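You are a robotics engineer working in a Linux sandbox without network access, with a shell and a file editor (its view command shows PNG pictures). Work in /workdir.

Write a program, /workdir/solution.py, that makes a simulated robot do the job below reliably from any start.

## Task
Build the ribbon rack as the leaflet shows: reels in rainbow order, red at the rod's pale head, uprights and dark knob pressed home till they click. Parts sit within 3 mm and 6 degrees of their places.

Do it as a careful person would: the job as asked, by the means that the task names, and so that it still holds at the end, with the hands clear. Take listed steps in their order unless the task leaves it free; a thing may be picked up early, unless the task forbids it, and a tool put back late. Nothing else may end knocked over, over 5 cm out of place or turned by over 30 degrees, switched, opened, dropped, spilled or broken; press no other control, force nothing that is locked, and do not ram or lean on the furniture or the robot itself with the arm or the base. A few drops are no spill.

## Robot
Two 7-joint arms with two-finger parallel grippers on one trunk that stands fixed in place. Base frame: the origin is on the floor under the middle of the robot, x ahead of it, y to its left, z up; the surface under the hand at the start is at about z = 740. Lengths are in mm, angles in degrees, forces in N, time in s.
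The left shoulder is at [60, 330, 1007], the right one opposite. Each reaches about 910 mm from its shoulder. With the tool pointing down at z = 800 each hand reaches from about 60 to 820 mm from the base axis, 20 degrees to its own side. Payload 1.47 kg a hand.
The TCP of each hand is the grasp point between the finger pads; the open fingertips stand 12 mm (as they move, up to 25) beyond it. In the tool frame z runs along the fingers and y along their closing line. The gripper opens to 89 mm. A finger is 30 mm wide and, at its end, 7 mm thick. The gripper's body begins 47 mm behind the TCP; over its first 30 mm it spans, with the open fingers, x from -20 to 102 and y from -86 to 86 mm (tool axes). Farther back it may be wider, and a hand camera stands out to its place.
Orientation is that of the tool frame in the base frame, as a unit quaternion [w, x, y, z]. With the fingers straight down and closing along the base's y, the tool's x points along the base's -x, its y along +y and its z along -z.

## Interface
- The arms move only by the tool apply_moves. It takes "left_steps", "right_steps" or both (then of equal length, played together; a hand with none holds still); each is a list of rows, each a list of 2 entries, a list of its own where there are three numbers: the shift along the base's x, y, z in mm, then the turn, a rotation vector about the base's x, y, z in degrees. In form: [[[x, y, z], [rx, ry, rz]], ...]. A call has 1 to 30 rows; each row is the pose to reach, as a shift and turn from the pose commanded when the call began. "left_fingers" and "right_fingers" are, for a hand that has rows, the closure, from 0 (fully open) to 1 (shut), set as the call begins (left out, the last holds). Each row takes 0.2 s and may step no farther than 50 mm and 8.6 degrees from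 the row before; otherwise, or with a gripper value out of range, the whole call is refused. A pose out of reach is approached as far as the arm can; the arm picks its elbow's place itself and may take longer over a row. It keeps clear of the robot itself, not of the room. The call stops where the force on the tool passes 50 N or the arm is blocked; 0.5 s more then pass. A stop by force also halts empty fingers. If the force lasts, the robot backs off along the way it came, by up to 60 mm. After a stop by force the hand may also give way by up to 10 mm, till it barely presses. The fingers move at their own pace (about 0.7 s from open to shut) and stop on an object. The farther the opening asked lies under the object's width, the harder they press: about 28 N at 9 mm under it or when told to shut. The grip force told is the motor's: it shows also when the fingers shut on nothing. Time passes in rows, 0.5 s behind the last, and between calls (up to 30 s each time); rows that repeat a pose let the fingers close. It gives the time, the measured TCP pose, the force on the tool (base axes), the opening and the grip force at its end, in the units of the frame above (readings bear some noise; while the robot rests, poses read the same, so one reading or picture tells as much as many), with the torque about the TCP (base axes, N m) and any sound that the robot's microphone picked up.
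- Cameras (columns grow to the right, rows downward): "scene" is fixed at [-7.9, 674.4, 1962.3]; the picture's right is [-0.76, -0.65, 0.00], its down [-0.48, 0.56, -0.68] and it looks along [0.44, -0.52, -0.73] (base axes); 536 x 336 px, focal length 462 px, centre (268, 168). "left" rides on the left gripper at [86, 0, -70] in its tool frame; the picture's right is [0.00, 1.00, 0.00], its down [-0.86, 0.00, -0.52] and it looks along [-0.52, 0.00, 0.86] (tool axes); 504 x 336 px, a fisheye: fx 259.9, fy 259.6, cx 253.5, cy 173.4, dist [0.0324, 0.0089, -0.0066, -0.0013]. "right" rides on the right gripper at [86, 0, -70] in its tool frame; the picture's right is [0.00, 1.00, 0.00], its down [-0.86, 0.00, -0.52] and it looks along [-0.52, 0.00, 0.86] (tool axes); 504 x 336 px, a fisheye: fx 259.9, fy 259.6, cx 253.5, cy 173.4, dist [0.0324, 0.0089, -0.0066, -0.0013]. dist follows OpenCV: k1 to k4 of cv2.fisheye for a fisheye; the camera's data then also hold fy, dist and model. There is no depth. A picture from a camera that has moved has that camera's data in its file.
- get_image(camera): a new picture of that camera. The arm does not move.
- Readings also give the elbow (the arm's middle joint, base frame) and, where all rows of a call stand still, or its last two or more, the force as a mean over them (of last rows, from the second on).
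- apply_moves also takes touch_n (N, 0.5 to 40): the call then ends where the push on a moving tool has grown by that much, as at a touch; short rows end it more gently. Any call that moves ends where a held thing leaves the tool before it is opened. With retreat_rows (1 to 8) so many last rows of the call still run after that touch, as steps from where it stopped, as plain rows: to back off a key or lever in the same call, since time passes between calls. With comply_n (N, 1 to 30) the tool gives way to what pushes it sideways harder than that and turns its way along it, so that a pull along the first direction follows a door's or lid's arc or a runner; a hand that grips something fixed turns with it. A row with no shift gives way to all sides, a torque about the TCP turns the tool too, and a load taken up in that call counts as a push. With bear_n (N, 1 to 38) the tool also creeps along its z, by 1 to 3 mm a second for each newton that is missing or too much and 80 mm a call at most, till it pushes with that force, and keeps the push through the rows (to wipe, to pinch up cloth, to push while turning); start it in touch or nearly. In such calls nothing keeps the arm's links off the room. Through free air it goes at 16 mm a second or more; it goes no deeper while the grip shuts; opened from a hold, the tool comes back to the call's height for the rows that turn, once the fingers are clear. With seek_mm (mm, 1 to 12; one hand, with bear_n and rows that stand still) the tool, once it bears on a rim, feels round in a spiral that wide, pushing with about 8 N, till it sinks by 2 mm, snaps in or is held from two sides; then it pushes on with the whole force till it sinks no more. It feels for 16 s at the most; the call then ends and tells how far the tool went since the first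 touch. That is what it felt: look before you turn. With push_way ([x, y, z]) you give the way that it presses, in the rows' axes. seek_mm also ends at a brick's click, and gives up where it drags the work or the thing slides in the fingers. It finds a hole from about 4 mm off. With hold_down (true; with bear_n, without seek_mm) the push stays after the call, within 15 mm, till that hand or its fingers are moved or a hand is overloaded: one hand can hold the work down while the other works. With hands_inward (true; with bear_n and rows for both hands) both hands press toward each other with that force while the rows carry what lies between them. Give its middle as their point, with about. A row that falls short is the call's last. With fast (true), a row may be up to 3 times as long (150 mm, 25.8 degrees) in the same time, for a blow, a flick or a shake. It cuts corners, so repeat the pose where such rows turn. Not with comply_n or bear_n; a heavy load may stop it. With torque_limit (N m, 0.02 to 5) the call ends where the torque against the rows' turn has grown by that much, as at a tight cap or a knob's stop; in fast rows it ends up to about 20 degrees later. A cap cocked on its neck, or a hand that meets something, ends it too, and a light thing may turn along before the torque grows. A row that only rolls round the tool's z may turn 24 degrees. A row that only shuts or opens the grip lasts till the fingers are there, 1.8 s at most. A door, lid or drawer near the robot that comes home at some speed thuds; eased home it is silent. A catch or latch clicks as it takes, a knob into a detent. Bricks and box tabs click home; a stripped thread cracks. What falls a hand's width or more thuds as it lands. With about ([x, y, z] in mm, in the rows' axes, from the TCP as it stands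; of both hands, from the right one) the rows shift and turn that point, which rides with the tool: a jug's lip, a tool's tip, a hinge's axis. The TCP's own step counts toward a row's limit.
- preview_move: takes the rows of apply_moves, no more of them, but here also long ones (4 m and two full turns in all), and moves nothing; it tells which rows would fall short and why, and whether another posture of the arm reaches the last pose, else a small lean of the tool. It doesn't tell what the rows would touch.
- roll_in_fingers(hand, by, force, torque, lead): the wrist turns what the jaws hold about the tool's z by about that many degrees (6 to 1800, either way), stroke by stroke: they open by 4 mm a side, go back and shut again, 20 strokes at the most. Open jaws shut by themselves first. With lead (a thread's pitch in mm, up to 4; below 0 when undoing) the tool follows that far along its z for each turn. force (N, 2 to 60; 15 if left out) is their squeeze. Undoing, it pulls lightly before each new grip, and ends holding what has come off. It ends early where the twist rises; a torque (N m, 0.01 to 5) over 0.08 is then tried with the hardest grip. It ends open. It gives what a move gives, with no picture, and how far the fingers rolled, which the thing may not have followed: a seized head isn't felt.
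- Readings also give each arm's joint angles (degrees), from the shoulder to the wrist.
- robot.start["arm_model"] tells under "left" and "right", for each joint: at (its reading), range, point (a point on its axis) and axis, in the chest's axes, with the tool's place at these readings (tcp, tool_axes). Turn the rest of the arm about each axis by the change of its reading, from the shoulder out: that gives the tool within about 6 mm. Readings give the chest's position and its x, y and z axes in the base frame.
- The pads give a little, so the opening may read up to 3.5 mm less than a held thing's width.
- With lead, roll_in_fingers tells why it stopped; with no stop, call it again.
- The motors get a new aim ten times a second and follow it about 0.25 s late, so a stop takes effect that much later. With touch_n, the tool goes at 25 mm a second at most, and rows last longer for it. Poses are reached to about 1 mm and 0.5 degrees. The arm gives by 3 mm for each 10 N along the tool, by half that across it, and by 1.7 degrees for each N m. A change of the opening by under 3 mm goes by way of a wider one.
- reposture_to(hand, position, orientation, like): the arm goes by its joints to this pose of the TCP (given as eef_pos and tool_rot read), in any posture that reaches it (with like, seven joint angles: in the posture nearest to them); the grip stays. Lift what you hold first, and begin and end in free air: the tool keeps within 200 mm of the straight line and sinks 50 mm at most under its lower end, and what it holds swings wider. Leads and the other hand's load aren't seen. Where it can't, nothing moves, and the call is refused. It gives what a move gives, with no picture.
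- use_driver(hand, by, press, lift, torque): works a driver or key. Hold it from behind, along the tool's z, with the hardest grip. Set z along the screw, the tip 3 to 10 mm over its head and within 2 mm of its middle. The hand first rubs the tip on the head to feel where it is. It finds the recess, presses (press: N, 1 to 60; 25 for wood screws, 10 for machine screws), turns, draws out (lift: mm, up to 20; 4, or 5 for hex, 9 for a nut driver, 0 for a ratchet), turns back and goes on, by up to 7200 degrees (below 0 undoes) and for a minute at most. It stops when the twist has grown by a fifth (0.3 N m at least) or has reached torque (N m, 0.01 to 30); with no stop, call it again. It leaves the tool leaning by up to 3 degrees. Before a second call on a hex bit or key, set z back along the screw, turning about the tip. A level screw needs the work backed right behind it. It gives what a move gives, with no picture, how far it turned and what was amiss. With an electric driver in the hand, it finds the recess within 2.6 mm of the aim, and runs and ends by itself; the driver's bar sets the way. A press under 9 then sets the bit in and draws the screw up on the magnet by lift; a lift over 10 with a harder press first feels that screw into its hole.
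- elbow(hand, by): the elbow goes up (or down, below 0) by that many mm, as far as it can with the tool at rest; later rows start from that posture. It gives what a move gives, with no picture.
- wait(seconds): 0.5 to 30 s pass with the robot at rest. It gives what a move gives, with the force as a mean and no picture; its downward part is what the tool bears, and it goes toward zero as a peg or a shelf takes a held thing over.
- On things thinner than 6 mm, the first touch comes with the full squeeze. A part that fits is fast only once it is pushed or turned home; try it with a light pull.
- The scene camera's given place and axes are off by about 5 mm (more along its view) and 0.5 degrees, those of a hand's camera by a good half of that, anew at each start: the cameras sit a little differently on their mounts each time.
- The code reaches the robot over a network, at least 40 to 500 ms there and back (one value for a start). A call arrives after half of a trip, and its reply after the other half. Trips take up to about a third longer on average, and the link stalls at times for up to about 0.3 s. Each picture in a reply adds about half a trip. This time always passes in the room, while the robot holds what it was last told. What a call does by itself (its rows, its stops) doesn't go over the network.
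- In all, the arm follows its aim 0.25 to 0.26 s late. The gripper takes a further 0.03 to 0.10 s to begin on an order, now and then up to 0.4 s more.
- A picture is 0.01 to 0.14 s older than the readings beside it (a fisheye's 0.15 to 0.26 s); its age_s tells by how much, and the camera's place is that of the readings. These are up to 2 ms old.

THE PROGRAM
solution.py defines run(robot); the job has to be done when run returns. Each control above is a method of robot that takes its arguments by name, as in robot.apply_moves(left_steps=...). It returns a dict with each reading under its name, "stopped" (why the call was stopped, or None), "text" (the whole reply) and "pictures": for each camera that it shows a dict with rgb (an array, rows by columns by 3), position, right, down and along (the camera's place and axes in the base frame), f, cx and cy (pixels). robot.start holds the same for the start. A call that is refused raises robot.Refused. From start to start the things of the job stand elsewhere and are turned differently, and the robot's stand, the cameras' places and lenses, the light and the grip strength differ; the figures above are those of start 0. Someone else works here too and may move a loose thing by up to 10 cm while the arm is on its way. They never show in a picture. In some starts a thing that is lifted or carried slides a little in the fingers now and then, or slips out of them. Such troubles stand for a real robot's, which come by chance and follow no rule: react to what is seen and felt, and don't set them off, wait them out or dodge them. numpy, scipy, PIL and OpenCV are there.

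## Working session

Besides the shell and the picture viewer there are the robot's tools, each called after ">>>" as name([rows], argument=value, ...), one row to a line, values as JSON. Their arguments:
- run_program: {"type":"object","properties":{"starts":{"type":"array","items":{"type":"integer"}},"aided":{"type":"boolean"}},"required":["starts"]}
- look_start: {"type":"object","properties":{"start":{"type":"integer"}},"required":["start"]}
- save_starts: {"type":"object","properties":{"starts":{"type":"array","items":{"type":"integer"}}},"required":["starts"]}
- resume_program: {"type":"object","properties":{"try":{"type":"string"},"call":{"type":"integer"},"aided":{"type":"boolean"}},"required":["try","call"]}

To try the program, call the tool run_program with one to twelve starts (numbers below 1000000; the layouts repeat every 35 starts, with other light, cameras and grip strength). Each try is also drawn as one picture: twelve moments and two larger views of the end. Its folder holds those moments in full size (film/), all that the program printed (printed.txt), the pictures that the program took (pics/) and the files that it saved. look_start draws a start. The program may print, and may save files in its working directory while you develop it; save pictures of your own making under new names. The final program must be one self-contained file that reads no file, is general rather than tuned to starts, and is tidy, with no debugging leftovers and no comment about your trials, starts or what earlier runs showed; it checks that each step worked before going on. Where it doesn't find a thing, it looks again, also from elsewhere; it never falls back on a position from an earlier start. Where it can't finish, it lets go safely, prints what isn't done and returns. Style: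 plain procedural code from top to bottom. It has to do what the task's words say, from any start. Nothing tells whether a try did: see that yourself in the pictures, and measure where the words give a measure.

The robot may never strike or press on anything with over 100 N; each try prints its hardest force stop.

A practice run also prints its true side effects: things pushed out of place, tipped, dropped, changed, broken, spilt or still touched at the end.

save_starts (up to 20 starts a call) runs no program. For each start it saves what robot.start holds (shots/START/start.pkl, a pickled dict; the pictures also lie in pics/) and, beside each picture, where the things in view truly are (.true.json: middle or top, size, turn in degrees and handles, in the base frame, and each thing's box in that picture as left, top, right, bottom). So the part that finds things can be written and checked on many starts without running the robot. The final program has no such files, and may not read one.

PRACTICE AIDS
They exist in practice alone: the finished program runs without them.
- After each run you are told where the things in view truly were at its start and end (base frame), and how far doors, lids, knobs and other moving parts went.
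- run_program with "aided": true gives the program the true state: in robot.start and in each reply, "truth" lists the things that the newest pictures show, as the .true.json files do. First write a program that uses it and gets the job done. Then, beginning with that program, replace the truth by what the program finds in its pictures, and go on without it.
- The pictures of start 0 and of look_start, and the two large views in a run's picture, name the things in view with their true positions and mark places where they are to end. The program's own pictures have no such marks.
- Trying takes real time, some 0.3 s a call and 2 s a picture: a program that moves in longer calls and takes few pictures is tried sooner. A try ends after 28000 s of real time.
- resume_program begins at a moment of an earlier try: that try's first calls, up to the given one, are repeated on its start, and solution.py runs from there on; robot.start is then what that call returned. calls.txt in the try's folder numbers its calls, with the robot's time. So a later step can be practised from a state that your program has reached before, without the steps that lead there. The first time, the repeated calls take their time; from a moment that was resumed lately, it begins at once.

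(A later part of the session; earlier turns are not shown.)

```bash
cd /workdir && cat src/b_vision.py
```

```text
# ---------------------------------------------------------------- pictures

# Hue and its tolerance in the plane of log(red/green) and log(green/blue); least and most strength.
TINTS = {"red": (-5, 13, 0.55, 9), "orange": (54, 14, 0.68, 9), "yellow": (83, 13, 0.55, 9),
         "green": (146, 30, 0.35, 9), "blue": (-123, 25, 0.3, 9), "purple": (-64, 22, 0.45, 9),
         "wood": (56, 16, 0.25, 0.72), "walnut": (35, 17, 0.17, 0.65)}
FREE = (30, 30, 30, 20, 20, 20)             # how far a fit may shift and turn a thing, along its own axes
LEVEL = (30, 30, 3, 0.001, 0.001, 20)
FIXED = (0.001,) * 6


def make_view(hand, picture, tool, gap):
    """A picture in neutral colours, with the camera's and the tool's pose."""
    rgb = np.asarray(picture["rgb"], np.float32)
    top, bottom = rgb.max(2), rgb.min(2)
    plain = (top - bottom < 0.3 * top) & (top > 50) & (top < 250)
    rgb = rgb / (np.median(rgb[plain], 0) if plain.any() else np.float32(150))
    red, green, blue = cv2.split(rgb)
    logs = np.log(cv2.GaussianBlur(rgb, (0, 0), 0.7) + 0.03)
    warm, yellow = logs[..., 0] - logs[..., 1], logs[..., 1] - logs[..., 2]
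    axes = Rotation.from_matrix(np.array([picture[k] for k in ("right", "down", "along")]).T).as_matrix()
    return {"hand": hand, "eye": pose(picture["position"], axes), "tool": tool,
            "focal": np.array([picture["f"], picture.get("fy", picture["f"])]),
            "centre": np.array([picture["cx"], picture["cy"]]), "dist": np.array(picture["dist"]),
            "size": np.array(rgb.shape[1::-1]), "light": logs.max(2),
            "contrast": cv2.merge([(red + green + blue) / 3, 1.5 * (red - green), 1.5 * (green - blue)]),
            "hue": np.degrees(np.arctan2(yellow, warm)), "strength": np.hypot(warm, yellow),
            "hand shape": {"T": tool, "solids": finger_solids(gap) + hand_solids(gap)[:3]}}


def camera(view):
    return view["eye"] @ ROBOT[view["hand"]]["mount"]


def bend(view, angle):
    return angle * np.polyval(np.r_[view["dist"][::-1], 1], angle ** 2)


def project(view, points):
    local = carry(inverse(camera(view)), points)
    off_axis = np.arctan2(length(local[..., :2]), local[..., 2])
    bent = np.where(off_axis < 1.3, bend(view, off_axis), 3.0)
    return unit(local[..., :2]) * bent[..., None] * view["focal"] + view["centre"]


def rays_of(view, pixels):
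    flat = (pixels - view["centre"]) / view["focal"]
    angles = np.linspace(0, 1.35, 200)
    off_axis = np.interp(length(flat), bend(view, angles), angles)
    return np.c_[unit(flat) * np.sin(off_axis)[:, None], np.cos(off_axis)] @ camera(view)[:3, :3].T


def in_picture(view, pixels):
    return ((pixels > 3) & (pixels < view["size"] - 4)).all(-1) & (length(pixels - view["centre"]) < 285)


def sample(image, pixels):
    """The picture's values at a table of pixels."""
    return cv2.remap(image, pixels.astype(np.float32), None, cv2.INTER_LINEAR, borderMode=cv2.BORDER_REPLICATE)


def tint(view, colour):
    """1 where the picture has that colour, else 0; the label of a reel counts as its colour."""
    if colour not in view:
        if colour == "grey":
            mask = (view["strength"] < 0.2) & (view["light"] > -1.2)
            plain = view["light"][mask]
            mask &= view["light"] < np.percentile(plain, 90) - 0.3
        elif colour == "any":
            mask = (view["strength"] > 0.4) & (view["light"] > -1.6)
        else:
            hue, tolerance, least, most = TINTS[colour]
            mask = (np.abs((view["hue"] - hue + 180) % 360 - 180) < tolerance)
            mask &= (view["strength"] > least) & (view["strength"] < most)
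            if colour == "walnut":
                dark = (view["light"] < -0.75) & (np.abs(view["hue"] - 45) < 25) & (view["strength"] > least)
                mask = (mask | dark) & (view["light"] < 0) & (view["light"] > -2.2)
        mask = cv2.morphologyEx(mask.astype(np.uint8), cv2.MORPH_OPEN, np.ones((2, 2), np.uint8), anchor=(0, 0))
        if colour in RAINBOW:
            for outline in cv2.findContours(mask, cv2.RETR_EXTERNAL, cv2.CHAIN_APPROX_SIMPLE)[0]:
                cv2.fillConvexPoly(mask, cv2.convexHull(outline), 1)
        view[colour] = mask.astype(np.float32)
    return view[colour]


def in_sight(view, points, blockers):
    eye = camera(view)[:3, 3]
    return ((first_hit(eye, points - eye, blockers, -0.2) > 1)
            & (first_hit(eye, points - eye, [view["hand shape"]], 2.0) > 1))


def neighbours(item, without=()):
    """The known things that may hide a part of this one."""
    return [other for name, other in WORLD.items() if name not in without and other is not item
            and other["kind"] not in ("table", "walls", "leaflet", "heap", "board")
            and length(other["T"][:3, 3] - item["T"][:3, 3]) < (450 if item["kind"] == "board" else 240)]


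# ---------------------------------------------------------------- fitting shapes to pictures

def find_edges(view, pixels, normals, reach):
    """How far along each normal the picture has an edge, and how strong that is."""
    steps = np.arange(-reach - 1.5, reach + 1.51, 0.25)
    values = sample(view["contrast"], pixels[:, None] + normals[:, None] * steps[:, None])
    slope, steps = length(values[:, 8:] - values[:, :-8]), steps[4:-4]
    peaks = np.zeros_like(slope)
    peaks[:, 1:-1] = slope[:, 1:-1] * ((slope[:, 1:-1] >= slope[:, :-2]) & (slope[:, 1:-1] >= slope[:, 2:]))
    best = np.argmax(peaks * np.exp(-0.5 * (steps / reach) ** 2), 1)
    weights = np.exp(-0.5 * ((steps - steps[best][:, None]) / 0.8) ** 2) * slope ** 4 + 1e-30
    return weights @ steps / weights.sum(1), peaks[np.arange(len(best)), best]


def match_edges(view, item, blockers, reach):
    """The visible edge points of a thing, their pixels per mm, misses in pixels and weights."""
    found = edges(item["kind"], carry(inverse(item["T"]), camera(view)[:3, 3]))
    points, tangents = carry(item["T"], found[:, :3]), found[:, 3:] @ item["T"][:3, :3].T
    keep = in_picture(view, project(view, points))
    keep[keep] = in_sight(view, points[keep], [item] + blockers)
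    points, tangents = points[keep], tangents[keep]
    if not len(points):
        return points, points, np.zeros(0), np.zeros(0)
    pixels = project(view, points)
    rates = np.stack([project(view, points + 0.1 * axis) - pixels for axis in (X, Y, Z)], -1) * 10
    normals = unit(np.einsum("nij,nj->ni", rates, tangents))[:, ::-1] * (1, -1)
    misses, strength = find_edges(view, pixels, normals, reach)
    return points, np.einsum("ni,nij->nj", normals, rates), misses, np.clip((strength - 0.04) / 0.16, 0, 1)


def fit(views, items, slacks, reaches=(6, 4, 3, 2, 1.5, 1.5), without=(), calibrate=False):
    """Moves the things, and with calibrate the camera on its mount, till edges and pictures agree."""
    hand = ROBOT[views[0]["hand"]]
    count = 6 * len(items) + 6
    stiffness = np.r_[np.concatenate(slacks), (6, 6, 8, 1, 1, 1) if calibrate else FIXED] ** -2.0
    moved = np.zeros(count)
    for reach in reaches:
        rows, misses, weights = [], [], []
        for view in views:
            for i, item in enumerate(items):
                points, rates, miss, weight = match_edges(view, item, neighbours(item, without), reach)
                row = np.zeros((len(points), count))
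                for first, T, sign in ((6 * i, item["T"], 1), (count - 6, camera(view), -1)):
                    own = sign * rates @ T[:3, :3]
                    row[:, first:first + 6] = np.c_[own, np.radians(np.cross(carry(inverse(T), points), own))]
                rows.append(row)
                misses.append(miss)
                weights.append(weight)
        rows, misses, weights = map(np.concatenate, (rows, misses, weights))
        step = np.zeros(count)
        for spread in (reach, reach / 2, reach / 4, reach / 5):
            trust = rows.T * weights / (1 + ((misses - rows @ step) / spread) ** 2) ** 2
            step = np.linalg.solve(trust @ rows + np.diag(stiffness), trust @ misses - stiffness * moved)
        moved += step
        for item, own in zip(items, step.reshape(-1, 6)):
            item["T"] = item["T"] @ pose(own[:3], twist(own[3:]))
        if calibrate:
            hand["mount"] = hand["mount"] @ pose(step[-6:-3], twist(step[-3:]))


def edge_score(views, item, without=()):
    """The share of a thing's visible edges that the pictures show where they belong."""
    matches = [match_edges(view, item, neighbours(item, without), 2) for view in views]
    misses, weights = (np.concatenate([match[k] for match in matches]) for k in (2, 3))
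    return float((weights * np.exp(-0.5 * (misses / 0.6) ** 2)).sum() / (len(misses) + 10))


def colour_score(view, item, without=()):
    """How well a thing's outline covers its colour, and the shift in mm that would improve on it."""
    low, high = bounds(item["solids"])
    corners = np.stack(np.meshgrid(*np.c_[low - 8, (low + high) / 2, high + 8]), -1).reshape(-1, 3)
    corners = np.clip(project(view, carry(item["T"], corners)), 0, view["size"] - 1).astype(int)
    low, high = corners.min(0), corners.max(0) + 1
    stride = 1 + int(np.sqrt(np.prod(high - low)) / 70)
    grid = np.stack(np.meshgrid(*(np.arange(a, b, stride) for a, b in zip(low, high))), -1)
    pixels, eye = grid.reshape(-1, 2), camera(view)[:3, 3]
    rays = rays_of(view, pixels)
    hit = first_hit(eye, rays, [item])
    far = length(item["T"][:3, 3] - eye)
    others = np.minimum(first_hit(eye, rays, neighbours(item, without), 1.0), first_hit(eye, rays, [view["hand shape"]], 2.0))
    inside = np.isfinite(hit)
    size = 1 + 2 * int(np.ceil(7 * view["focal"][0] / far / stride))
    around = cv2.dilate(inside.reshape(grid.shape[:2]).astype(np.uint8), np.ones((size, size), np.uint8)).ravel() > 0
    around &= in_picture(view, pixels) & (others >= hit)
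    coloured = around & (tint(view, item["colour"])[pixels[:, 1], pixels[:, 0]] > 0)
    inside &= around
    if inside.sum() < 12 or coloured.sum() < 6:
        return 0.0, np.zeros(3)
    shift = far * (rays[coloured].mean(0) - rays[inside].mean(0))
    sight = unit(item["T"][:3, 3] - eye)
    return (inside & coloured).sum() / (inside | coloured).sum(), shift - sight * shift[2] / min(sight[2], -0.3)


def quality(views, item, without=()):
    """How sure it is that the thing is where its pose says, from 0 to 1."""
    return float(np.sqrt(max(colour_score(view, item, without)[0] for view in views) * edge_score(views, item, without)))


def seen_share(view, item, without=()):
    points = carry(item["T"], skin(item["solids"], 12))
    return (in_picture(view, project(view, points)) & in_sight(view, points, neighbours(item, without))).mean()


# ---------------------------------------------------------------- finding things

def ground_height(place):
    """The height of the board or the table under a place."""
    board = WORLD["board"]["T"]
    on_board = (np.abs(carry(inverse(board), place)[:2]) < (360, 160)).all()
    return board[2, 3] - (0 if on_board else BOARD_THICK)


def plan_view(views, colour, height, cell, hidden_by):
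    """A map from above of where that colour is at that height; gives the map and its places."""
    places = np.stack(np.meshgrid(np.arange(200, 1060, cell), np.arange(-720, 780, cell), height, indexing="ij"), -1)[:, :, 0]
    total, count = np.zeros(places.shape[:2]), np.zeros(places.shape[:2])
    for view in views:
        pixels, eye = project(view, places), camera(view)[:3, 3]
        seen = in_picture(view, pixels)
        seen[seen] = first_hit(eye, places[seen] - eye, hidden_by + [view["hand shape"]], 3.0) > 1
        weight = seen * ((eye[2] - height) / length(places - eye) ** 2) ** 3
        total += weight * sample(tint(view, colour), pixels)
        count += weight
    return (total / (count + 1e-30)).astype(np.float32), places


def likely_places(views, item, stances, hidden_by, count, cell=4.0):
    """The poses, of those stances, whose footprints best fit the colour map."""
    points = skin(item["solids"], cell / 2 if item["kind"] != "board" else cell)
    radius = int(length(points).max() / cell) + 6
    found, maps = [], {}
    for stance in stances:
        body = carry(stance, points)
        height = 4 * round(0.25 * (0.3 * body[:, 2].min() + 0.7 * body[:, 2].max()))
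        if height not in maps:
            maps[height] = plan_view(views, item["colour"], height, cell, hidden_by)
        colours, places = maps[height]
        foot = np.zeros((2 * radius + 1,) * 2, np.uint8)
        foot[tuple((np.round(body[:, :2] / cell).astype(int) + radius).T)] = 1
        foot = cv2.morphologyEx(foot, cv2.MORPH_CLOSE, np.ones((3, 3), np.uint8))
        ring = cv2.dilate(foot, np.ones((9, 9), np.uint8)) - cv2.dilate(foot, np.ones((3, 3), np.uint8))
        scores = cv2.filter2D(colours, -1, foot / foot.sum() - 0.8 * ring / ring.sum(), borderType=cv2.BORDER_CONSTANT)
        peaks = np.argwhere((scores > 0.25) & (scores >= cv2.dilate(scores, np.ones((11, 11), np.uint8))))
        found += [(scores[i, j], shifted(stance, places[i, j] * (1, 1, 0))) for i, j in peaks]
    chosen = []
    for _, T in sorted(found, key=lambda entry: -entry[0]):
        if len(chosen) < count and all(length(T[:3, 3] - other[:3, 3]) > 15 or length(turn_between(T, other)) > 25 for other in chosen):
            chosen.append(T)
    return chosen


def stances_of(kind):
    """The ways in which a part can lie on a level surface."""
    def all_round(T, step, span=360):
        return [turn(Z, angle) @ T for angle in range(0, span, step)]

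    if kind == "board":
        return [turn(Z, 90 + angle) for angle in range(-12, 13, 2)]
    if kind in ("base", "holder", "cradle"):
        return all_round(pose(), 5, 180)
    if kind == "reel":
        return [pose((0, 0, 12.5)) @ turn(Y, 90)] + all_round(pose((0, 0, 28)), 20, 180)
    if kind == "knob":
        return [pose((0, 0, 9)) @ turn(Y, 90)] + all_round(pose((0, 0, 15)), 30)
    if kind == "rod":
        return all_round(pose((0, 0, 14.9)) @ turn(Y, -3.1), 4)
    return all_round(pose((0, 0, 6)) @ turn(Y, 90), 12) + all_round(pose((0, 0, 21)) @ turn(X, 90), 15)


def settle_fit(views, item, without):
    """Refines a rough pose; tries the tilts that a part may have on the board's edge, too."""
    views = [view for view in views if seen_share(view, item, without) > 0.3]
    if not views:
        return 0.0
    views = sorted(views, key=lambda view: length(camera(view)[:3, 3] - item["T"][:3, 3]))[:3]
    starts = [item["T"]]
    local = carry(inverse(WORLD["board"]["T"]), item["T"][:3, 3])
    tilt, span = {"reel": (14, 30), "knob": (24, 16), "base": (8, 60)}.get(item["kind"], (0, 0))
    for axis, edge in ((0, 360), (1, 160)):
        if abs(abs(local[axis]) - edge) < span + 5:
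            hinge = np.cross(Z, WORLD["board"]["T"][:3, axis] * np.sign(local[axis]))
            place = np.r_[item["T"][:2, 3], item["T"][2, 3] - ground_height(item["T"][:3, 3]) + WORLD["board"]["T"][2, 3] - 3]
            starts.append(pose(place, twist(hinge * tilt) @ item["T"][:3, :3]))
    results = []
    for start in starts:
        item["T"] = start
        for _ in range(3 if item["kind"] in ("reel", "knob") else 0):
            item["T"] = shifted(item["T"], colour_score(views[0], item, without)[1])
        slack = (10, 10, 10, 6, 6, 6) if len(views) > 1 or len(starts) > 1 else (5, 5, 5, 1, 1, 1)
        fit(views, [item], [slack], (4, 3, 2, 1.5, 1.5) if item["kind"] in ("reel", "knob") else (8, 6, 4, 3, 2, 1.5), without)
        results.append((quality(views, item, without), item["T"]))
    score, item["T"] = max(results, key=lambda result: result[0])
    return score


def search(views, name, kind, colour=None, extra=()):
    """Looks for a loose part all over the table; gives its thing, or None."""
    hidden_by = [other for key, other in WORLD.items() if key != name and other["kind"] not in ("board", "table", "heap")]
    item = thing(kind, pose(), colour)
    level = WORLD["board"]["T"][2, 3]
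    stances = [shifted(T, Z * level) for T in stances_of(kind)] + list(extra)
    best = (0.45, None)
    for T in likely_places(views, item, stances, hidden_by, 5, 4.0 if kind == "base" else 3.0):
        item["T"] = shifted(T, Z * (ground_height(T[:3, 3]) - level))
        best = max(best, (settle_fit(views, item, [name]), item["T"]), key=lambda result: result[0])
        if best[0] > 0.8:
            break
    return None if best[1] is None else thing(kind, best[1], colour)


def set_room(board):
    """The table, the leaflet and the walls go with the board."""
    WORLD["board"] = board
    for kind in ("table", "leaflet", "walls"):
        WORLD[kind] = thing(kind, board["T"])


def find_board(views):
    board = thing("board", pose())
    stances = [shifted(T, Z * (TABLE_Z + BOARD_THICK)) for T in stances_of("board")]
    for board["T"] in likely_places(views, board, stances, [], 2, 6.0):
        fit(views, [board], [(30, 30, 1, 0.001, 0.001, 5)], (10, 7, 5, 3, 2))
        if edge_score(views, board) > 0.2:
            return board
    return None


def find_heaps(views):
    """Other things beside the board, such as cloth, as columns that hold all that is coloured there."""
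    board = WORLD["board"]["T"]
    known = [item for item in WORLD.values() if item["kind"] not in ("board", "table", "heap")]
    cells = np.stack(np.meshgrid(np.arange(-600, 601, 30), np.arange(-345, 390, 30), np.arange(10, 111, 20), indexing="ij"), -1)
    points = carry(board, cells.reshape(-1, 3))
    filled, looks = distance(points, known, 40.0) > 14, np.zeros(len(points))
    for view in views:
        pixels, eye = project(view, points), camera(view)[:3, 3]
        seen = in_picture(view, pixels) & (first_hit(eye, points - eye, [view["hand shape"]], 4.0) > 1)
        wide = cv2.morphologyEx(tint(view, "any"), cv2.MORPH_CLOSE, np.ones((17, 17), np.uint8))
        filled &= ~seen | (sample(cv2.dilate(wide, np.ones((5, 5), np.uint8)), pixels[None])[0] > 0.5)
        looks += seen & np.isinf(first_hit(eye, points - eye, [item for item in known if item["kind"] != "walls"], 8.0))
    filled = (filled & (looks > 0)).reshape(cells.shape[:3])
    filled &= (np.abs(cells[..., 0]) > 375) & filled[:, :, :1]
    columns = [block((x - 15, x + 15), (y - 15, y + 15), (-10, cells[i, j, filled[i, j], 2].max() + 5))
               for i, j in np.argwhere(filled.any(2)) for x, y in [cells[i, j, 0, :2]]]
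    for side in (-1, 1):
        solids = [column for column in columns if column["box"][0, 0] * side > 0]
        if solids:
            WORLD["heap %d" % side] = {"kind": "heap", "T": board, "colour": "any", "solids": solids}
```

```bash
cd /workdir && cat src/c_arm.py src/dev.py src/t_survey.py; cat tools/off.py tools/build.sh tools/truth.py tools/sheet.py tools/crop.py
```

```text
# ---------------------------------------------------------------- the arms' postures

SEEDS = np.array([[swing, 15, -swing / 2, 110, roll, 55, spin]
                  for swing in (-35, 10, 45) for roll, spin in ((-70, -60), (-70, 90), (0, 0), (70, -90), (70, 60))], float)
ARM_RADII = np.array([75, 60, 62, 68, 72, 48, 48, 52, 55.0])


def arm_pose(hand, joints):
    """The tool's place and axes, and the joints' points and axes, for rows of joint angles."""
    model = ROBOT["model"][hand]
    R = np.tile(ROBOT["chest"][:3, :3], (len(joints), 1, 1))
    shift = np.tile(ROBOT["chest"][:3, 3], (len(joints), 1))
    points, axes = [], []
    for axis, point, angle in zip(unit(np.array(model["axis"])), model["point"], np.radians(joints - model["at"]).T):
        points.append(R @ point + shift)
        axes.append(R @ axis)
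        cross = np.cross(np.eye(3), axis)
        R = R @ (np.eye(3) + np.multiply.outer(np.sin(angle), cross) + np.multiply.outer(1 - np.cos(angle), cross @ cross))
        shift = points[-1] - R @ point
    return R @ model["tcp"] + shift, R @ np.array(model["tool_axes"]).T, np.stack(points, 1), np.stack(axes, 1)


def solve_arm(hand, goals, joints, rounds=40):
    """Joint angles that reach the goals, from those given on; and by how much each misses."""
    low, high = np.array(ROBOT["model"][hand]["range"]).T
    for i in range(rounds):
        place, R, points, axes = arm_pose(hand, joints)
        miss = np.c_[(goals[:, :3, 3] - place) / 300, Rotation.from_matrix(goals[:, :3, :3] @ R.transpose(0, 2, 1)).as_rotvec()]
        rates = np.concatenate([np.cross(axes, place[:, None] - points) / 300, axes], 2)
        damping = np.eye(6) * (1e-2 if i < rounds // 2 else 2e-4)
        step = (rates @ np.linalg.solve(rates.transpose(0, 2, 1) @ rates + damping, miss[..., None]))[..., 0]
        step *= np.minimum(1, 0.35 / (np.abs(step).max(1, keepdims=True) + 1e-9))
        joints = np.clip(joints + np.degrees(step), low + 5, high - 5)
    return joints, 300 * length(miss)


def arm_balls(hand, joints):
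    """The middles of the balls of ARM_RADII that hold the arm from the elbow to the gripper."""
    place, R, points, _ = arm_pose(hand, joints)
    elbow, wrist = points[:, 3], points[:, 5]
    return np.stack([elbow + share * (wrist - elbow) for share in (0, 0.3, 0.55, 0.8, 1)]
                    + [place - back * R[:, :, 2] for back in (165, 205, 245, 275)], 1)


def obstacles(without=()):
    return [item for name, item in WORLD.items() if name not in without]


def arm_room(hand, joints, without=()):
    """The least gap between the arm and the things, or the other arm, for rows of joint angles."""
    balls = arm_balls(hand, joints)
    room = (distance(balls.reshape(-1, 3), obstacles(without), 140.0).reshape(balls.shape[:2]) - ARM_RADII).min(1)
    other = HANDS[hand == "left"]
    theirs = np.r_[arm_balls(other, joints_of(other)[None])[0], carry(tool_of(other), [(0, 0, -100), (90, 0, -80)])]
    apart = length(balls[:, :, None] - theirs) - ARM_RADII[:, None] - np.r_[ARM_RADII, 75, 30]
    return np.minimum(room, apart.min((1, 2)))


def posture_cost(hand, joints, without=()):
    """Low for a high elbow, a bent arm, joints far from their ends and room all round."""
    low, high = np.array(ROBOT["model"][hand]["range"]).T
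    spare = np.minimum(joints - low, high - joints)
    points = arm_pose(hand, joints)[2]
    shoulder, elbow, wrist = points[:, 0], points[:, 3], points[:, 5]
    swivel = np.degrees(np.arcsin(np.abs((unit(np.cross(Z, wrist - shoulder)) * unit(np.cross(
        unit(wrist - shoulder), np.cross(elbow - shoulder, unit(wrist - shoulder))))).sum(1)).clip(0, 1)))
    room = arm_room(hand, joints, without)
    return (swivel / 12 + (np.maximum(0, 30 - spare) ** 2).sum(1) / 60 + np.maximum(0, 62 - joints[:, 3]) ** 2 / 50
            + np.maximum(0, joints[:, 3] - 145) / 3 + np.maximum(0, 25 - joints[:, 5]) / 10
            + np.maximum(0, shoulder[:, 2] + 80 - elbow[:, 2]) / 15 + np.abs(joints[:, [2, 4, 6]]).sum(1) / 150
            + np.maximum(0, 40 - room) ** 2 / 100 + 1000 * (room < 0))


def postures(hand, goals, without=()):
    """The best joint angles for each goal, and their costs; over 1000 where there are none."""
    goals = np.array(goals)
    joints, miss = solve_arm(hand, np.repeat(goals, len(SEEDS), 0), np.tile(SEEDS, (len(goals), 1)))
    costs = np.full(len(joints), 2000.0)
    if (miss < 1).any():
        costs[miss < 1] = posture_cost(hand, joints[miss < 1], without)
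    best = costs.reshape(len(goals), -1).argmin(1) + len(SEEDS) * np.arange(len(goals))
    return joints[best], costs[best]


def hand_room(tools, gap, without=()):
    """The least gaps of the fingers, and of the rest of the hand, to the things, for tool poses."""
    tools = np.array(tools)
    rooms = []
    for points in (skin(finger_solids(gap), 6), skin(hand_solids(gap), 13)):
        placed = np.einsum("nij,kj->nki", tools[:, :3, :3], points) + tools[:, None, :3, 3]
        rooms.append(distance(placed.reshape(-1, 3), obstacles(without), 30.0).reshape(len(tools), -1).min(1))
    return rooms


# ---------------------------------------------------------------- moving

def call(name, **arguments):
    reply = getattr(ROBOT["link"], name)(**arguments)
    if "left_eef_pos" in reply:
        ROBOT["readings"] = reply
    return reply


def reading(hand, what):
    return np.array(ROBOT["readings"][hand + "_" + what], float)


def tool_of(hand):
    return pose(reading(hand, "eef_pos"), Rotation.from_quat(np.roll(reading(hand, "tool_rot"), -1)).as_matrix())


def joints_of(hand):
    return reading(hand, "joint angles")


def gap_of(hand):
    return float(reading(hand, "finger_gap"))


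def move(hand, shift=(0, 0, 0), rotation=(0, 0, 0), stride=30.0, rest=0, gap=None, **options):
    """Shifts and turns the tool along a straight line; gives the reply."""
    shift, rotation = np.array(shift, float), np.array(rotation, float)
    count = int(np.clip(np.ceil(max(length(shift) / stride, length(rotation) / 6)), 1, 30 - rest))
    shares = [(i + 1) / count for i in range(count)] + [1] * rest
    options[hand + "_steps"] = [[(shift * share).tolist(), (rotation * share).tolist()] for share in shares]
    if gap is not None:
        options[hand + "_fingers"] = float(np.clip(1 - gap / OPEN, 0, 1))
    reply = call("apply_moves", **options)
    aim = ROBOT[hand]["aim"]
    aim = pose(aim[:3, 3] + shift, twist(rotation) @ aim[:3, :3])
    lost = reply["stopped"] or "bear_n" in options or length(aim[:3, 3] - reading(hand, "eef_pos")) > 5
    ROBOT[hand]["aim"] = tool_of(hand) if lost else aim
    return reply


def move_to(hand, goal, **options):
    """Moves the tool to a pose; a turn that is within the arm's own error is left out."""
    aim = ROBOT[hand]["aim"]
    rotation = turn_between(aim, goal)
    return move(hand, goal[:3, 3] - aim[:3, 3], rotation * (length(rotation) > 0.3), **options)


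def set_fingers(hand, gap):
    move(hand, rest=3, gap=gap)
    return gap_of(hand)


def path_room(hand, start, end, without):
    """The least gap round arm, hand and load while the joints turn evenly from start to end."""
    joints = np.linspace(start, end, 16)[1:-1]
    tools = [pose(place, R) for place, R in zip(*arm_pose(hand, joints)[:2])]
    rooms = [arm_room(hand, joints, without).min(), np.min(hand_room(tools, gap_of(hand), without))]
    load = ROBOT[hand]["load"]
    if load:
        points = carry(ROBOT[hand]["grip"], skin(WORLD[load]["solids"], 15))
        rooms.append(distance(np.concatenate([carry(T, points) for T in tools]), obstacles(without), 30.0).min())
    return min(rooms)


def swing(hand, goal, joints):
    """One move by the joints; tells whether the tool got there."""
    orientation = np.roll(Rotation.from_matrix(goal[:3, :3]).as_quat(), 1)
    try:
        reply = call("reposture_to", hand=hand, position=goal[:3, 3].tolist(), orientation=orientation.tolist(), like=joints.tolist())
    except ROBOT["link"].Refused:
        return False
    arrived = not reply["stopped"] and length(reading(hand, "eef_pos") - goal[:3, 3]) < 5
    ROBOT[hand]["aim"] = goal if arrived else tool_of(hand)
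    return arrived


def home_pose(hand):
    """A place for the hand high up on its own side, before the board."""
    side = 1 if hand == "left" else -1
    return shifted(pointing(0, 5), (400, 300 * side, 1040))


def travel(hand, goal, joints=None):
    """Takes the tool through free air to a pose, by way of a higher one where the direct way is tight."""
    load = ROBOT[hand]["load"]
    without = [load] if load else []
    if joints is None:
        (joints,), (cost,) = postures(hand, [goal], without)
        if cost > 1000:
            raise Trouble("the %s hand cannot reach where it has to go" % hand)
    joints = solve_arm(hand, goal[None], joints[None], 16)[0][0]
    for _ in range(3):
        now, here = joints_of(hand), tool_of(hand)
        routes = [[(goal, joints)]]
        if path_room(hand, now, joints, without) < 25 or length(joints - now) > 200:
            middle = (now + joints) / 2
            place, R = (part[0] for part in arm_pose(hand, middle[None])[:2])
            height = max(here[2, 3], goal[2, 3], place[2])
            stops = [pose((place[0] - back, place[1], height + up), R) for back, up in ((0, 40), (50, 80), (120, 120))] + [home_pose(hand)]
            ways, misses = solve_arm(hand, np.array(stops), np.array([middle] * 3 + [SEEDS[7]]))
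            routes += [[(stop, way), (goal, joints)] for stop, way, miss in zip(stops, ways, misses) if miss < 1]
        def tightness(route):
            chain = [now] + [way for _, way in route]
            return 3 * len(route) - min(25, *(path_room(hand, a, b, without) for a, b in zip(chain, chain[1:])))
        for route in sorted(routes, key=tightness)[:3] if len(routes) > 1 else routes:
            if all(swing(hand, stop, way) for stop, way in route):
                return
            if load and not holding(hand):
                raise Trouble("the %s left the fingers" % load)
            if length(joints_of(hand) - now) > 3:
                break
        else:
            move(hand, Z * 40)
    raise Trouble("the %s hand did not get where it had to go" % hand)


def rise(hand, height):
    """Lifts the tool straight up to that height above the board."""
    up = WORLD["board"]["T"][2, 3] + height - reading(hand, "eef_pos")[2]
    if up > 3:
        move(hand, Z * up)


def park(hand):
    if length(reading(hand, "eef_pos") - home_pose(hand)[:3, 3]) > 20:
        rise(hand, 150)
        travel(hand, home_pose(hand))


def holding(hand):
    return abs(gap_of(hand) - ROBOT[hand]["width"]) < 5


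def look(hand):
    """A picture from the hand's camera, once the arm has come to rest."""
    call("wait", seconds=0.5)
    picture = call("get_image", camera=hand)["pictures"][hand]
    return make_view(hand, picture, tool_of(hand), gap_of(hand))


def looking_at(place, far, azimuth, tilt):
    """The tool pose that has the place in the middle of the picture."""
    T = pointing(azimuth, tilt)
    return shifted(T, place - T[:3, :3] @ (np.array([86, 0, -70]) + far * np.array([-0.52, 0, 0.86])))


def look_at(hand, place, far, azimuths, tilts):
    """Looks at a place from the best of these directions that the arm reaches."""
    goals = [looking_at(place, far + more, azimuth, tilt) for more in (0, 40) for azimuth in azimuths for tilt in tilts]
    joints, costs = postures(hand, goals)
    costs += 0.5 * np.arange(len(goals)) + 2 * np.maximum(0, 28 - np.minimum(*hand_room(goals, gap_of(hand))))
    if costs.min() > 1000:
        return None
    travel(hand, goals[costs.argmin()], joints[costs.argmin()])
    return look(hand)


def connect(robot):
    WORLD.clear()
    start = robot.start
    ROBOT.update(link=robot, readings=start, model=start["arm_model"],
                 chest=pose(start["chest position"], np.array(start["chest axes"]).T))
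    for hand in HANDS:
        ROBOT[hand] = {"mount": pose(), "aim": tool_of(hand), "load": None, "grip": None, "width": OPEN}


# ================================================================ development only
import pickle as _pk, time as _tm, sys as _sys
np.set_printoptions(precision=2, suppress=True, linewidth=200)
DEV = {'n': 0, 'calls': 0, 'truth': {}}
_call, _make_view = call, make_view
def call(name, **kw):
    r = _call(name, **kw)
    DEV['calls'] += 1
    t = [l for l in r['text'].split('\n') if not l.startswith(('left_', 'right_', 'left j', 'right j', 'clock', 'chest', 'truth', 'taken'))]
    if name != 'get_image' and (t or r['stopped']): print('   <%d' % DEV['calls'], name, ' | '.join(t)[:400], '||', r['stopped'] if r['stopped'] and r['stopped'] not in r['text'] else '')
    if r.get('truth'): DEV['truth'] = r['truth']
    return r
def make_view(hand, picture, tool, gap):
    v = _make_view(hand, picture, tool, gap)
    v['id'] = DEV['calls']
    if 'link' in ROBOT and ROBOT['link'] is not None:
        _pk.dump(dict(hand=hand, picture=picture, tool=tool, gap=gap, truth=DEV['truth'], state=dev_state()), open('v%03d.pkl' % DEV['calls'], 'wb'))
    return v
def dev_state():
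    return dict(world={k: dict(v) for k, v in WORLD.items()}, robot={k: (dict(v) if k in HANDS else v) for k, v in ROBOT.items() if k not in ('link', 'readings', 'views')},
                readings={k: v for k, v in ROBOT['readings'].items() if k != 'pictures'})
def dev_load(st):
    WORLD.clear(); WORLD.update(st['world']); ROBOT.update(st['robot'])
    for w in WORLD.values():
        if w['kind'] in SOLIDS: w['solids'] = SOLIDS[w['kind']]
def dev_pose(T):
    return '%s x%s z%s' % (T[:3, 3].round(1), T[:3, 0].round(3).tolist(), T[:3, 2].round(3).tolist())

def run(robot):
    connect(robot)
    views = {}
    for hand, side in (("left", 1), ("right", -1)):
        travel(hand, shifted(pointing(0, 28), (500, 230 * side + 20, 1080)))
    for hand in HANDS:
        views[hand] = [look(hand)]
    allv = views["left"] + views["right"]
    set_room(find_board(allv))
    WORLD["base"] = search(allv, "base", "base")
    print(dev_pose(WORLD["board"]["T"]), dev_pose(WORLD["base"]["T"]))
    for hand, side in (("left", 1), ("right", -1)):
        park(HANDS[hand == "left"])
        place = WORLD["base"]["T"][:3, 3] + (-30, 60 * side, 20)
        radial = heading(place - (60, 330 * side, 0))
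        for az, tilts in ((radial + 65, (30, 40)), (radial - 65, (30, 40)), (radial, (5, 15, 25)), (radial + 40 * side, (55, 45))):
            t0 = _tm.time()
            look_at(hand, place, 260, (az, az * .8 + radial * .2), tilts)
            print(hand, joints_of(hand), round(_tm.time() - t0, 1))
import pickle,glob,sys,os,time
def load(*extra):
    g={}
    src=''.join(open('/workdir/src/'+f).read() for f in ['a_shapes.py','b_vision.py','c_arm.py']+list(extra)+['dev.py'])
    open('/tmp/off_src.py','w').write(src)
    exec(compile(src,'/tmp/off_src.py','exec'),g); return g
class Fake:
    class Refused(Exception): pass
    def __init__(s,n): s.start=pickle.load(open(f'/workdir/shots/{n}/start.pkl','rb'))
def overlay(g,view,rgb,items,scale=3):
    import cv2,numpy as np
    im=cv2.resize(rgb[:,:,::-1],None,fx=scale,fy=scale,interpolation=cv2.INTER_CUBIC); im=(255*(im/255.)**.75).astype(np.uint8)
    for it in items:
        if it['kind'] in('table','walls','leaflet','heap'): continue
        P,_,m,w=g['match_edges'](view,it,g['neighbours'](it),2)
        for u,a,b in zip(g['project'](view,P),m,w):
            cv2.circle(im,tuple(np.round((u+.5)*scale-.5).astype(int).tolist()),1+(scale>3),(0,255,0) if abs(a)<.7 and b>.3 else (0,0,255),-1)
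    return im
#!/bin/bash
cd /workdir/src; cat "$@" > ../solution.py
import json,pickle
def truth(s):
    T={}
    for c in ['scene','left','right']:
        for t in json.load(open(f'/workdir/shots/{s}/pics/000_{c}.true.json'))['things']:
            T[(t['name'],tuple(t.get('centre',t.get('top',[0]))))]=t
    return [T[k] for k in sorted(T)]
import sys,cv2,numpy as np
def sheet(files,out,cols=3,scale=1.0):
    ims=[cv2.imread(f) for f in files]
    ims=[cv2.resize(i,None,fx=scale,fy=scale,interpolation=cv2.INTER_CUBIC if scale>1 else cv2.INTER_AREA) for i in ims]
    h=max(i.shape[0] for i in ims);w=max(i.shape[1] for i in ims)
    rows=(len(ims)+cols-1)//cols
    S=np.zeros((rows*h,cols*w,3),np.uint8)
    for k,i in enumerate(ims):
        y,x=k//cols*h,k%cols*w
        S[y:y+i.shape[0],x:x+i.shape[1]]=i
        cv2.putText(S,files[k][-32:],(x+3,y+12),0,0.4,(0,255,255),1)
    cv2.imwrite(out,S)
if __name__=='__main__':
    sheet(sys.argv[4:],sys.argv[1],int(sys.argv[2]),float(sys.argv[3]))
import sys,cv2,numpy as np
def crops(items,out,cols=3,size=600,gamma=1.0):
    T=[]
    for f,cx,cy,r in items:
        im=cv2.imread(f) if isinstance(f,str) else f
        s=size/(2*r); M=np.array([[s,0,-(cx-r)*s],[0,s,-(cy-r*.75)*s]])
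        c=cv2.warpAffine(im,M,(size,int(size*.75)),flags=cv2.INTER_CUBIC)
        T.append((255*(c/255.)**gamma).astype(np.uint8))
    while len(T)%cols: T.append(T[0]*0)
    cv2.imwrite(out,np.vstack([np.hstack(T[i:i+cols]) for i in range(0,len(T),cols)]))
```

```bash
cd /workdir && ls runs/* runs/004/* | head -80; ls v; cat shots/8/pics/000_scene.true.json | head -c 3500
```

```text
runs/002_start1:
pics

runs/004_start8:
base0.pkl
base0.png
base1.pkl
base1.png
base2.pkl
base2.png
calls.txt
film
film.png
knob0.pkl
knob0.png
leaf0.pkl
leaf0.png
leaf1.pkl
leaf1.png
leaf2.pkl
leaf2.png
leaf3.pkl
leaf3.png
pics
printed.txt
reel0.pkl
reel0.png
reel1.pkl
reel1.png
rod0.pkl
rod0.png
rod1.pkl
rod1.png
rod2.pkl
rod2.png
solution.py
up0.pkl
up0.png
up1.pkl
up1.png

runs/005_start8:
calls.txt
film
film.png
l12.pkl
l12.png
l13.pkl
l13.png
l14.pkl
l14.png
l15.pkl
l15.png
l16.pkl
l16.png
l17.pkl
l17.png
l18.pkl
l18.png
l19.pkl
l19.png
l20.pkl
l20.png
l21.pkl
l21.png
l22.pkl
l22.png
l23.pkl
l23.png
l24.pkl
l24.png
pics
printed.txt
r00.pkl
r00.png
r01.pkl
r01.png
r02.pkl
r02.png
r03.pkl
M.pkl
a.png
b.png
c.png
{"time_s": 0.0, "things": [{"name": "ribbon rack base", "centre": [663.0, 50.0, 769.0], "size": [230.0, 90.0, 39.0], "yaw": -90.0, "tilt": 0, "foot_top_z": [749.0, 788.0], "box": [205, 153, 301, 207]}, {"name": "ribbon rod", "centre": [552.0, 261.0, 774.0], "size": [30.0, 30.0, 211.0], "yaw": 0.0, "tilt": 90, "foot_top_z": [756.0, 792.0], "box": [132, 228, 221, 254]}, {"name": "red ribbon reel", "centre": [592.0, -231.0, 761.0], "size": [56.0, 56.0, 25.0], "yaw": -50.0, "tilt": 0, "foot_top_z": [749.0, 774.0], "box": [355, 170, 379, 194]}, {"name": "orange ribbon reel", "centre": [538.0, 10.0, 761.0], "size": [56.0, 56.0, 25.0], "yaw": -90.0, "tilt": 0, "foot_top_z": [749.0, 774.0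], "box": [268, 210, 291, 235]}, {"name": "yellow ribbon reel", "centre": [723.0, -150.0, 761.0], "size": [56.0, 56.0, 25.0], "yaw": -90.0, "tilt": 0, "foot_top_z": [749.0, 774.0], "box": [312, 130, 334, 154]}, {"name": "green ribbon reel", "centre": [444.0, -153.0, 758.0], "size": [56.0, 56.0, 25.0], "yaw": -148.0, "tilt": 12, "foot_top_z": [738.0, 778.0], "box": [341, 234, 366, 257]}, {"name": "blue ribbon reel", "centre": [718.0, -272.0, 761.0], "size": [56.0, 56.0, 25.0], "yaw": 27.0, "tilt": 0, "foot_top_z": [749.0, 774.0], "box": [356, 123, 379, 146]}, {"name": "purple ribbon reel", "centre": [607.0, -136.0, 761.0], "size": [56.0, 56.0, 25.0], "yaw": 118.0, "tilt": 0, "foot_top_z": [749.0, 774.0], "box": [318, 172, 341, 196]}, {"name": "walnut upright", "centre": [723.0, 328.0, 790.0], "size": [12.0, 42.0, 75.0], "yaw": -90.0, "tilt": 0, "foot_top_z": [752.0, 827.0], "box": [132, 166, 144, 188]}, {"name": "walnut upright", "centre": [723.0, 272.0, 790.0], "size": [12.0, 42.0, 75.0], "yaw": -90.0, "tilt": 0, "foot_top_z": [752.0, 827.0], "box": [155, 161, 166, 183]}, {"name": "walnut end knob", "centre": [496.0, -62.0, 758.0], "size": [30.0, 30.0, 18.0], "yaw": -173.0, "tilt": 0, "foot_top_z": [749.0, 767.0], "box": [306, 227, 319, 240]}, {"name": "yellow baby t-shirt", "centre": [676.0, 554.0, 772.0], "corners": [[606.0, 612.0, 747.0], [600.0, 506.0, 748.0], [758.0, 480.0, 758.0], [750.0, 611.0, 759.0]], "top_z": 844.0, "box": [12, 180, 91, 253]}]}ls: cannot access 'runs/004/*': No such file or directory
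```

View /workdir/start0/pics/000_scene.png

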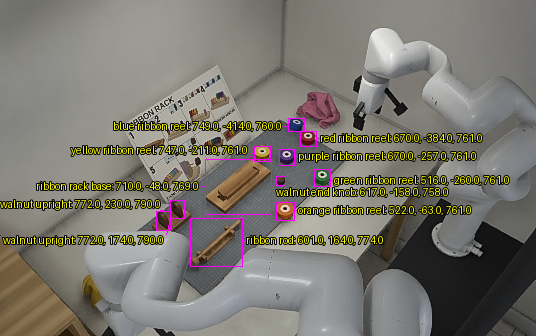

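>>> run_program(starts=[8,9,0], aided=true)

```text
start 8: the program ran to its end; ended at 53 s after 32 calls; force stops 0; side effects: none; picture: runs/007_start8/film.png
truly, at the start (base frame, mm): ribbon rack base middle [663.0, 50.0, 769.0], turned -90.0 degrees; ribbon rod middle [552.0, 261.0, 774.0], turned 0.0 degrees; red ribbon reel middle [592.0, -231.0, 761.0], turned -50.0 degrees; orange ribbon reel middle [538.0, 10.0, 761.0], turned -90.0 degrees; yellow ribbon reel middle [723.0, -150.0, 761.0], turned -90.0 degrees; green ribbon reel middle [444.0, -153.0, 758.0], turned -148.0 degrees; blue ribbon reel middle [718.0, -272.0, 761.0], turned 27.0 degrees; purple ribbon reel middle [607.0, -136.0, 761.0], turned 118.0 degrees; walnut upright middle [723.0, 328.0, 790.0], turned -90.0 degrees; walnut upright middle [723.0, 272.0, 790.0], turned -90.0 degrees; walnut end knob middle [496.0, -62.0, 758.0], turned -173.0 degrees; yellow baby t-shirt middle [676.0, 554.0, 772.0]
truly, at the end (base frame, mm): ribbon rack base middle [663.0, 50.0, 769.0], turned -90.0 degrees; ribbon rod middle [552.0, 261.0, 774.0], turned 0.0 degrees; red ribbon reel middle [592.0, -231.0, 761.0], turned -50.0 degrees; orange ribbon reel middle [538.0, 10.0, 761.0], turned -90.0 degrees; yellow ribbon reel middle [723.0, -150.0, 761.0], turned -90.0 degrees; green ribbon reel middle [444.0, -153.0, 758.0], turned -148.0 degrees; blue ribbon reel middle [718.0, -272.0, 761.0], turned 27.0 degrees; purple ribbon reel middle [607.0, -136.0, 761.0], turned 118.0 degrees; walnut upright middle [723.0, 328.0, 790.0], turned -90.0 degrees; walnut upright middle [723.0, 272.0, 790.0], turned -90.0 degrees; walnut end knob middle [496.0, -62.0, 758.0],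 turned -173.0 degrees; grey project board middle [623.0, 50.0, 744.0], turned -90.0 degrees; rod cradle middle [553.0, 270.0, 762.0], turned -90.0 degrees; ribbon rack leaflet middle [891.0, 50.0, 873.0], turned -90.0 degrees; upright holder middle [723.0, 300.0, 758.0], turned -90.0 degrees
[629.3  48.8 752.7] x[-0.002, 1.0, 0.0] z[-0.0, -0.0, 1.0] [666.7  46.2 753.1] x[0.057, 0.998, -0.013] z[-0.058, 0.016, 0.998]
left [ 35.9  23.1  -3.1  97.6 -33.9  57.   95.1] 4.9
left [ 11.1  23.2  -2.4  97.3  36.4  58.1 -96.8] 6.1
left [21.8 34.2 -0.8 76.8  0.5 63.8 -0.3] 4.3
left [ 37.6  10.9   3.2 127.6 -84.7  45.7 126.3] 4.6
right [ 16.5  30.5   0.9  86.5  33.7  60.  -92.9] 4.7
right [ 42.   30.5  -2.2  86.7 -33.   59.5  92.5] 6.1
right [29.2 45.2 -0.7 58.6  0.1 71.2  0.2] 4.8
right [ 45.3  16.6   1.1 119.9 -83.7  44.1 123.2] 5.2

start 9: the program ran to its end; ended at 62 s after 33 calls; force stops 0; side effects: none; picture: runs/007_start9/film.png
truly, at the start (base frame, mm): ribbon rack base middle [445.0, 246.0, 766.0], turned 89.0 degrees; ribbon rod middle [552.0, 261.0, 774.0], turned 0.0 degrees; red ribbon reel middle [609.0, -271.0, 761.0], turned -91.0 degrees; orange ribbon reel middle [565.0, 24.0, 761.0], turned 75.0 degrees; yellow ribbon reel middle [727.0, -112.0, 761.0], turned 76.0 degrees; green ribbon reel middle [524.0, -202.0, 761.0], turned 31.0 degrees; blue ribbon reel middle [767.0, -293.0, 761.0], turned -113.0 degrees; purple ribbon reel middle [628.0, -140.0, 761.0], turned -90.0 degrees; walnut upright middle [723.0, 328.0, 790.0], turned -90.0 degrees; walnut upright middle [723.0, 272.0, 790.0], turned -90.0 degrees; walnut end knob middle [499.0, -54.0, 758.0], turned -131.0 degrees; rod cradle middle [553.0, 270.0, 762.0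], turned -90.0 degrees; upright holder middle [723.0, 300.0, 758.0], turned -90.0 degrees; yellow baby t-shirt middle [676.0, 555.0, 772.0]; grey project board middle [623.0, 50.0, 744.0], turned -90.0 degrees
truly, at the end (base frame, mm): ribbon rack base middle [445.0, 246.0, 766.0], turned 89.0 degrees; ribbon rod middle [552.0, 261.0, 774.0], turned 0.0 degrees; red ribbon reel middle [609.0, -271.0, 761.0], turned -91.0 degrees; orange ribbon reel middle [565.0, 24.0, 761.0], turned 75.0 degrees; yellow ribbon reel middle [727.0, -112.0, 761.0], turned 76.0 degrees; green ribbon reel middle [524.0, -202.0, 761.0], turned 31.0 degrees; blue ribbon reel middle [767.0, -293.0, 761.0], turned -113.0 degrees; purple ribbon reel middle [628.0, -140.0, 761.0], turned -90.0 degrees; walnut upright middle [723.0, 328.0, 790.0], turned -90.0 degrees; walnut upright middle [723.0, 272.0, 790.0], turned -90.0 degrees; walnut end knob middle [499.0, -54.0, 758.0], turned -131.0 degrees; rod cradle middle [553.0, 270.0, 762.0], turned -90.0 degrees; grey project board middle [623.0, 50.0, 744.0], turned -90.0 degrees; upright holder middle [723.0, 300.0, 758.0], turned -90.0 degrees
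[621.9  51.8 749.5] x[-0.005, 1.0, -0.0] z[-0.0, 0.0, 1.0] [444.4 244.6 743.4] x[0.022, 1.0, -0.0] z[-0.117, 0.003, 0.993]
left [ 19.  -23.4   6.5 151.4 -34.2  54.8 106.9] 5.1
left [ -28.3  -23.4   10.   150.8   40.8   58.5 -111.9] 6.8
left [  1.5 -15.4   2.4 142.4   1.2  47.9  -1. ] 4.7
left [-25.5 -10.6  81.  151.4 127.4 -45.3 -45.8] 4.8
right [ 39.   24.9   5.4  96.7  33.3  55.9 -95. ] 4.8
right [ 71.4  25.4   2.1  99.2 -48.5  60.3 109.7] 8.0
right [ 56.2  13.9  -0.8 116.5   0.7  24.9  -0.5] 4.7
right [ 74.   12.8   0.4 126.6 -86.2  44.6 127.9] 5.0

start 0: the program ran to its end; ended at 60 s after 32 calls; force stops 0; side effects: none; picture: runs/007_start0/film.png
truly, at the start (base frame, mm): ribbon rack base middle [710.0, -48.0, 769.0], turned -91.0 degrees; ribbon rod middle [601.0, 164.0, 774.0], turned -1.0 degrees; red ribbon reel middle [670.0, -384.0, 761.0], turned 25.0 degrees; orange ribbon reel middle [522.0, -63.0, 761.0], turned -123.0 degrees; yellow ribbon reel middle [747.0, -211.0, 761.0], turned 11.0 degrees; green ribbon reel middle [516.0, -260.0, 761.0], turned 27.0 degrees; blue ribbon reel middle [749.0, -414.0, 760.0], turned -177.0 degrees; purple ribbon reel middle [670.0, -257.0, 761.0], turned 7.0 degrees; walnut upright middle [772.0, 230.0, 790.0], turned -91.0 degrees; walnut upright middle [772.0, 174.0, 790.0], turned -91.0 degrees; walnut end knob middle [617.0, -158.0, 758.0], turned -52.0 degrees
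truly, at the end (base frame, mm): ribbon rack base middle [710.0, -48.0, 769.0], turned -91.0 degrees; ribbon rod middle [601.0, 164.0, 774.0], turned -1.0 degrees; red ribbon reel middle [670.0, -384.0, 761.0], turned 25.0 degrees; orange ribbon reel middle [522.0, -63.0, 761.0], turned -123.0 degrees; yellow ribbon reel middle [747.0, -211.0, 761.0], turned 11.0 degrees; green ribbon reel middle [516.0, -260.0, 761.0], turned 27.0 degrees; blue ribbon reel middle [749.0, -414.0, 760.0], turned -177.0 degrees; purple ribbon reel middle [670.0, -257.0, 761.0], turned 7.0 degrees; walnut upright middle [772.0, 230.0, 790.0], turned -91.0 degrees; walnut upright middle [772.0, 174.0, 790.0], turned -91.0 degrees; walnut end knob middle [617.0, -158.0, 758.0], turned -52.0 degrees; grey project board middle [670.0, -48.0, 744.0], turned -91.0 degrees; rod cradle middle [602.0, 173.0, 762.0], turned -91.0 degrees; ribbon rack leaflet middle [941.0, -50.0, 873.0], turned -90.0 degrees; upright holder middle [772.0, 202.0, 758.0], turned -91.0 degrees; yellow baby t-shirt middle [726.0, 455.0, 772.0]
[666.2 -51.3 749.6] x[0.013, 1.0, 0.0] z[-0.0, -0.0, 1.0] [709.2 -46.8 750.5] x[0.002, 1.0, 0.01] z[0.016, -0.01, 1.0]
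left [ 41.6  39.2  -5.1  73.5 -29.   62.9  88.2] 5.9
left [ 16.   38.8  -0.1  73.9  32.7  63.5 -90.2] 6.0
left [29.4 37.6 -3.3 74.5  2.7 53.  -1.5] 4.6
left [ 42.7  22.5   0.7 112.  -82.6  43.5 120.3] 5.1
right [  8.9  30.9  -0.7  86.2  34.4  60.2 -93.3] 5.1
right [ 36.   31.   -6.1  86.5 -30.5  58.9  91. ] 7.0
right [18.2 45.7  3.  58.2 -2.3 71.2  1. ] 5.2
right [ 35.6  17.1   2.1 119.7 -84.   44.9 123.5] 5.2
```

```bash
cd /workdir && ls runs/007_start8 runs/007_start8/pics && cat runs/007_start8/calls.txt | cut -c1-200 | head -40; python3 tools/sheet.py v/a.png 4 0.9 runs/007_start8/pics/*.png
```

```text
runs/007_start8:
calls.txt
film
film.png
pics
printed.txt
solution.py
v004.pkl
v006.pkl
v010.pkl
v013.pkl
v016.pkl
v019.pkl
v023.pkl
v026.pkl
v029.pkl
v032.pkl

runs/007_start8/pics:
000_left.json
000_left.png
000_right.json
000_right.png
000_scene.json
000_scene.png
005_left.json
005_left.png
007_right.json
007_right.png
012_left.json
012_left.png
016_left.json
016_left.png
020_left.json
020_left.png
023_left.json
023_left.png
028_right.json
028_right.png
032_right.json
032_right.png
036_right.json
036_right.png
039_right.json
039_right.png
1 3.2 s reposture_to
2 7.3 s reposture_to
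3 8.4 s wait
4 8.5 s get_image
5 9.7 s wait
6 9.8 s get_image
7 12.6 s reposture_to
8 15.2 s reposture_to
9 16.3 s wait
10 16.4 s get_image
11 21.3 s reposture_to
12 22.6 s wait
13 22.7 s get_image
14 25.6 s reposture_to
15 26.7 s wait
16 26.8 s get_image
17 30.2 s reposture_to
18 31.3 s wait
19 31.4 s get_image
20 34.7 s reposture_to
21 37.6 s reposture_to
22 38.7 s wait
23 38.8 s get_image
24 43.4 s reposture_to
25 44.5 s wait
26 44.6 s get_image
27 47.4 s reposture_to
28 48.5 s wait
29 48.6 s get_image
30 52.0 s reposture_to
31 53.1 s wait
32 53.2 s get_image
```

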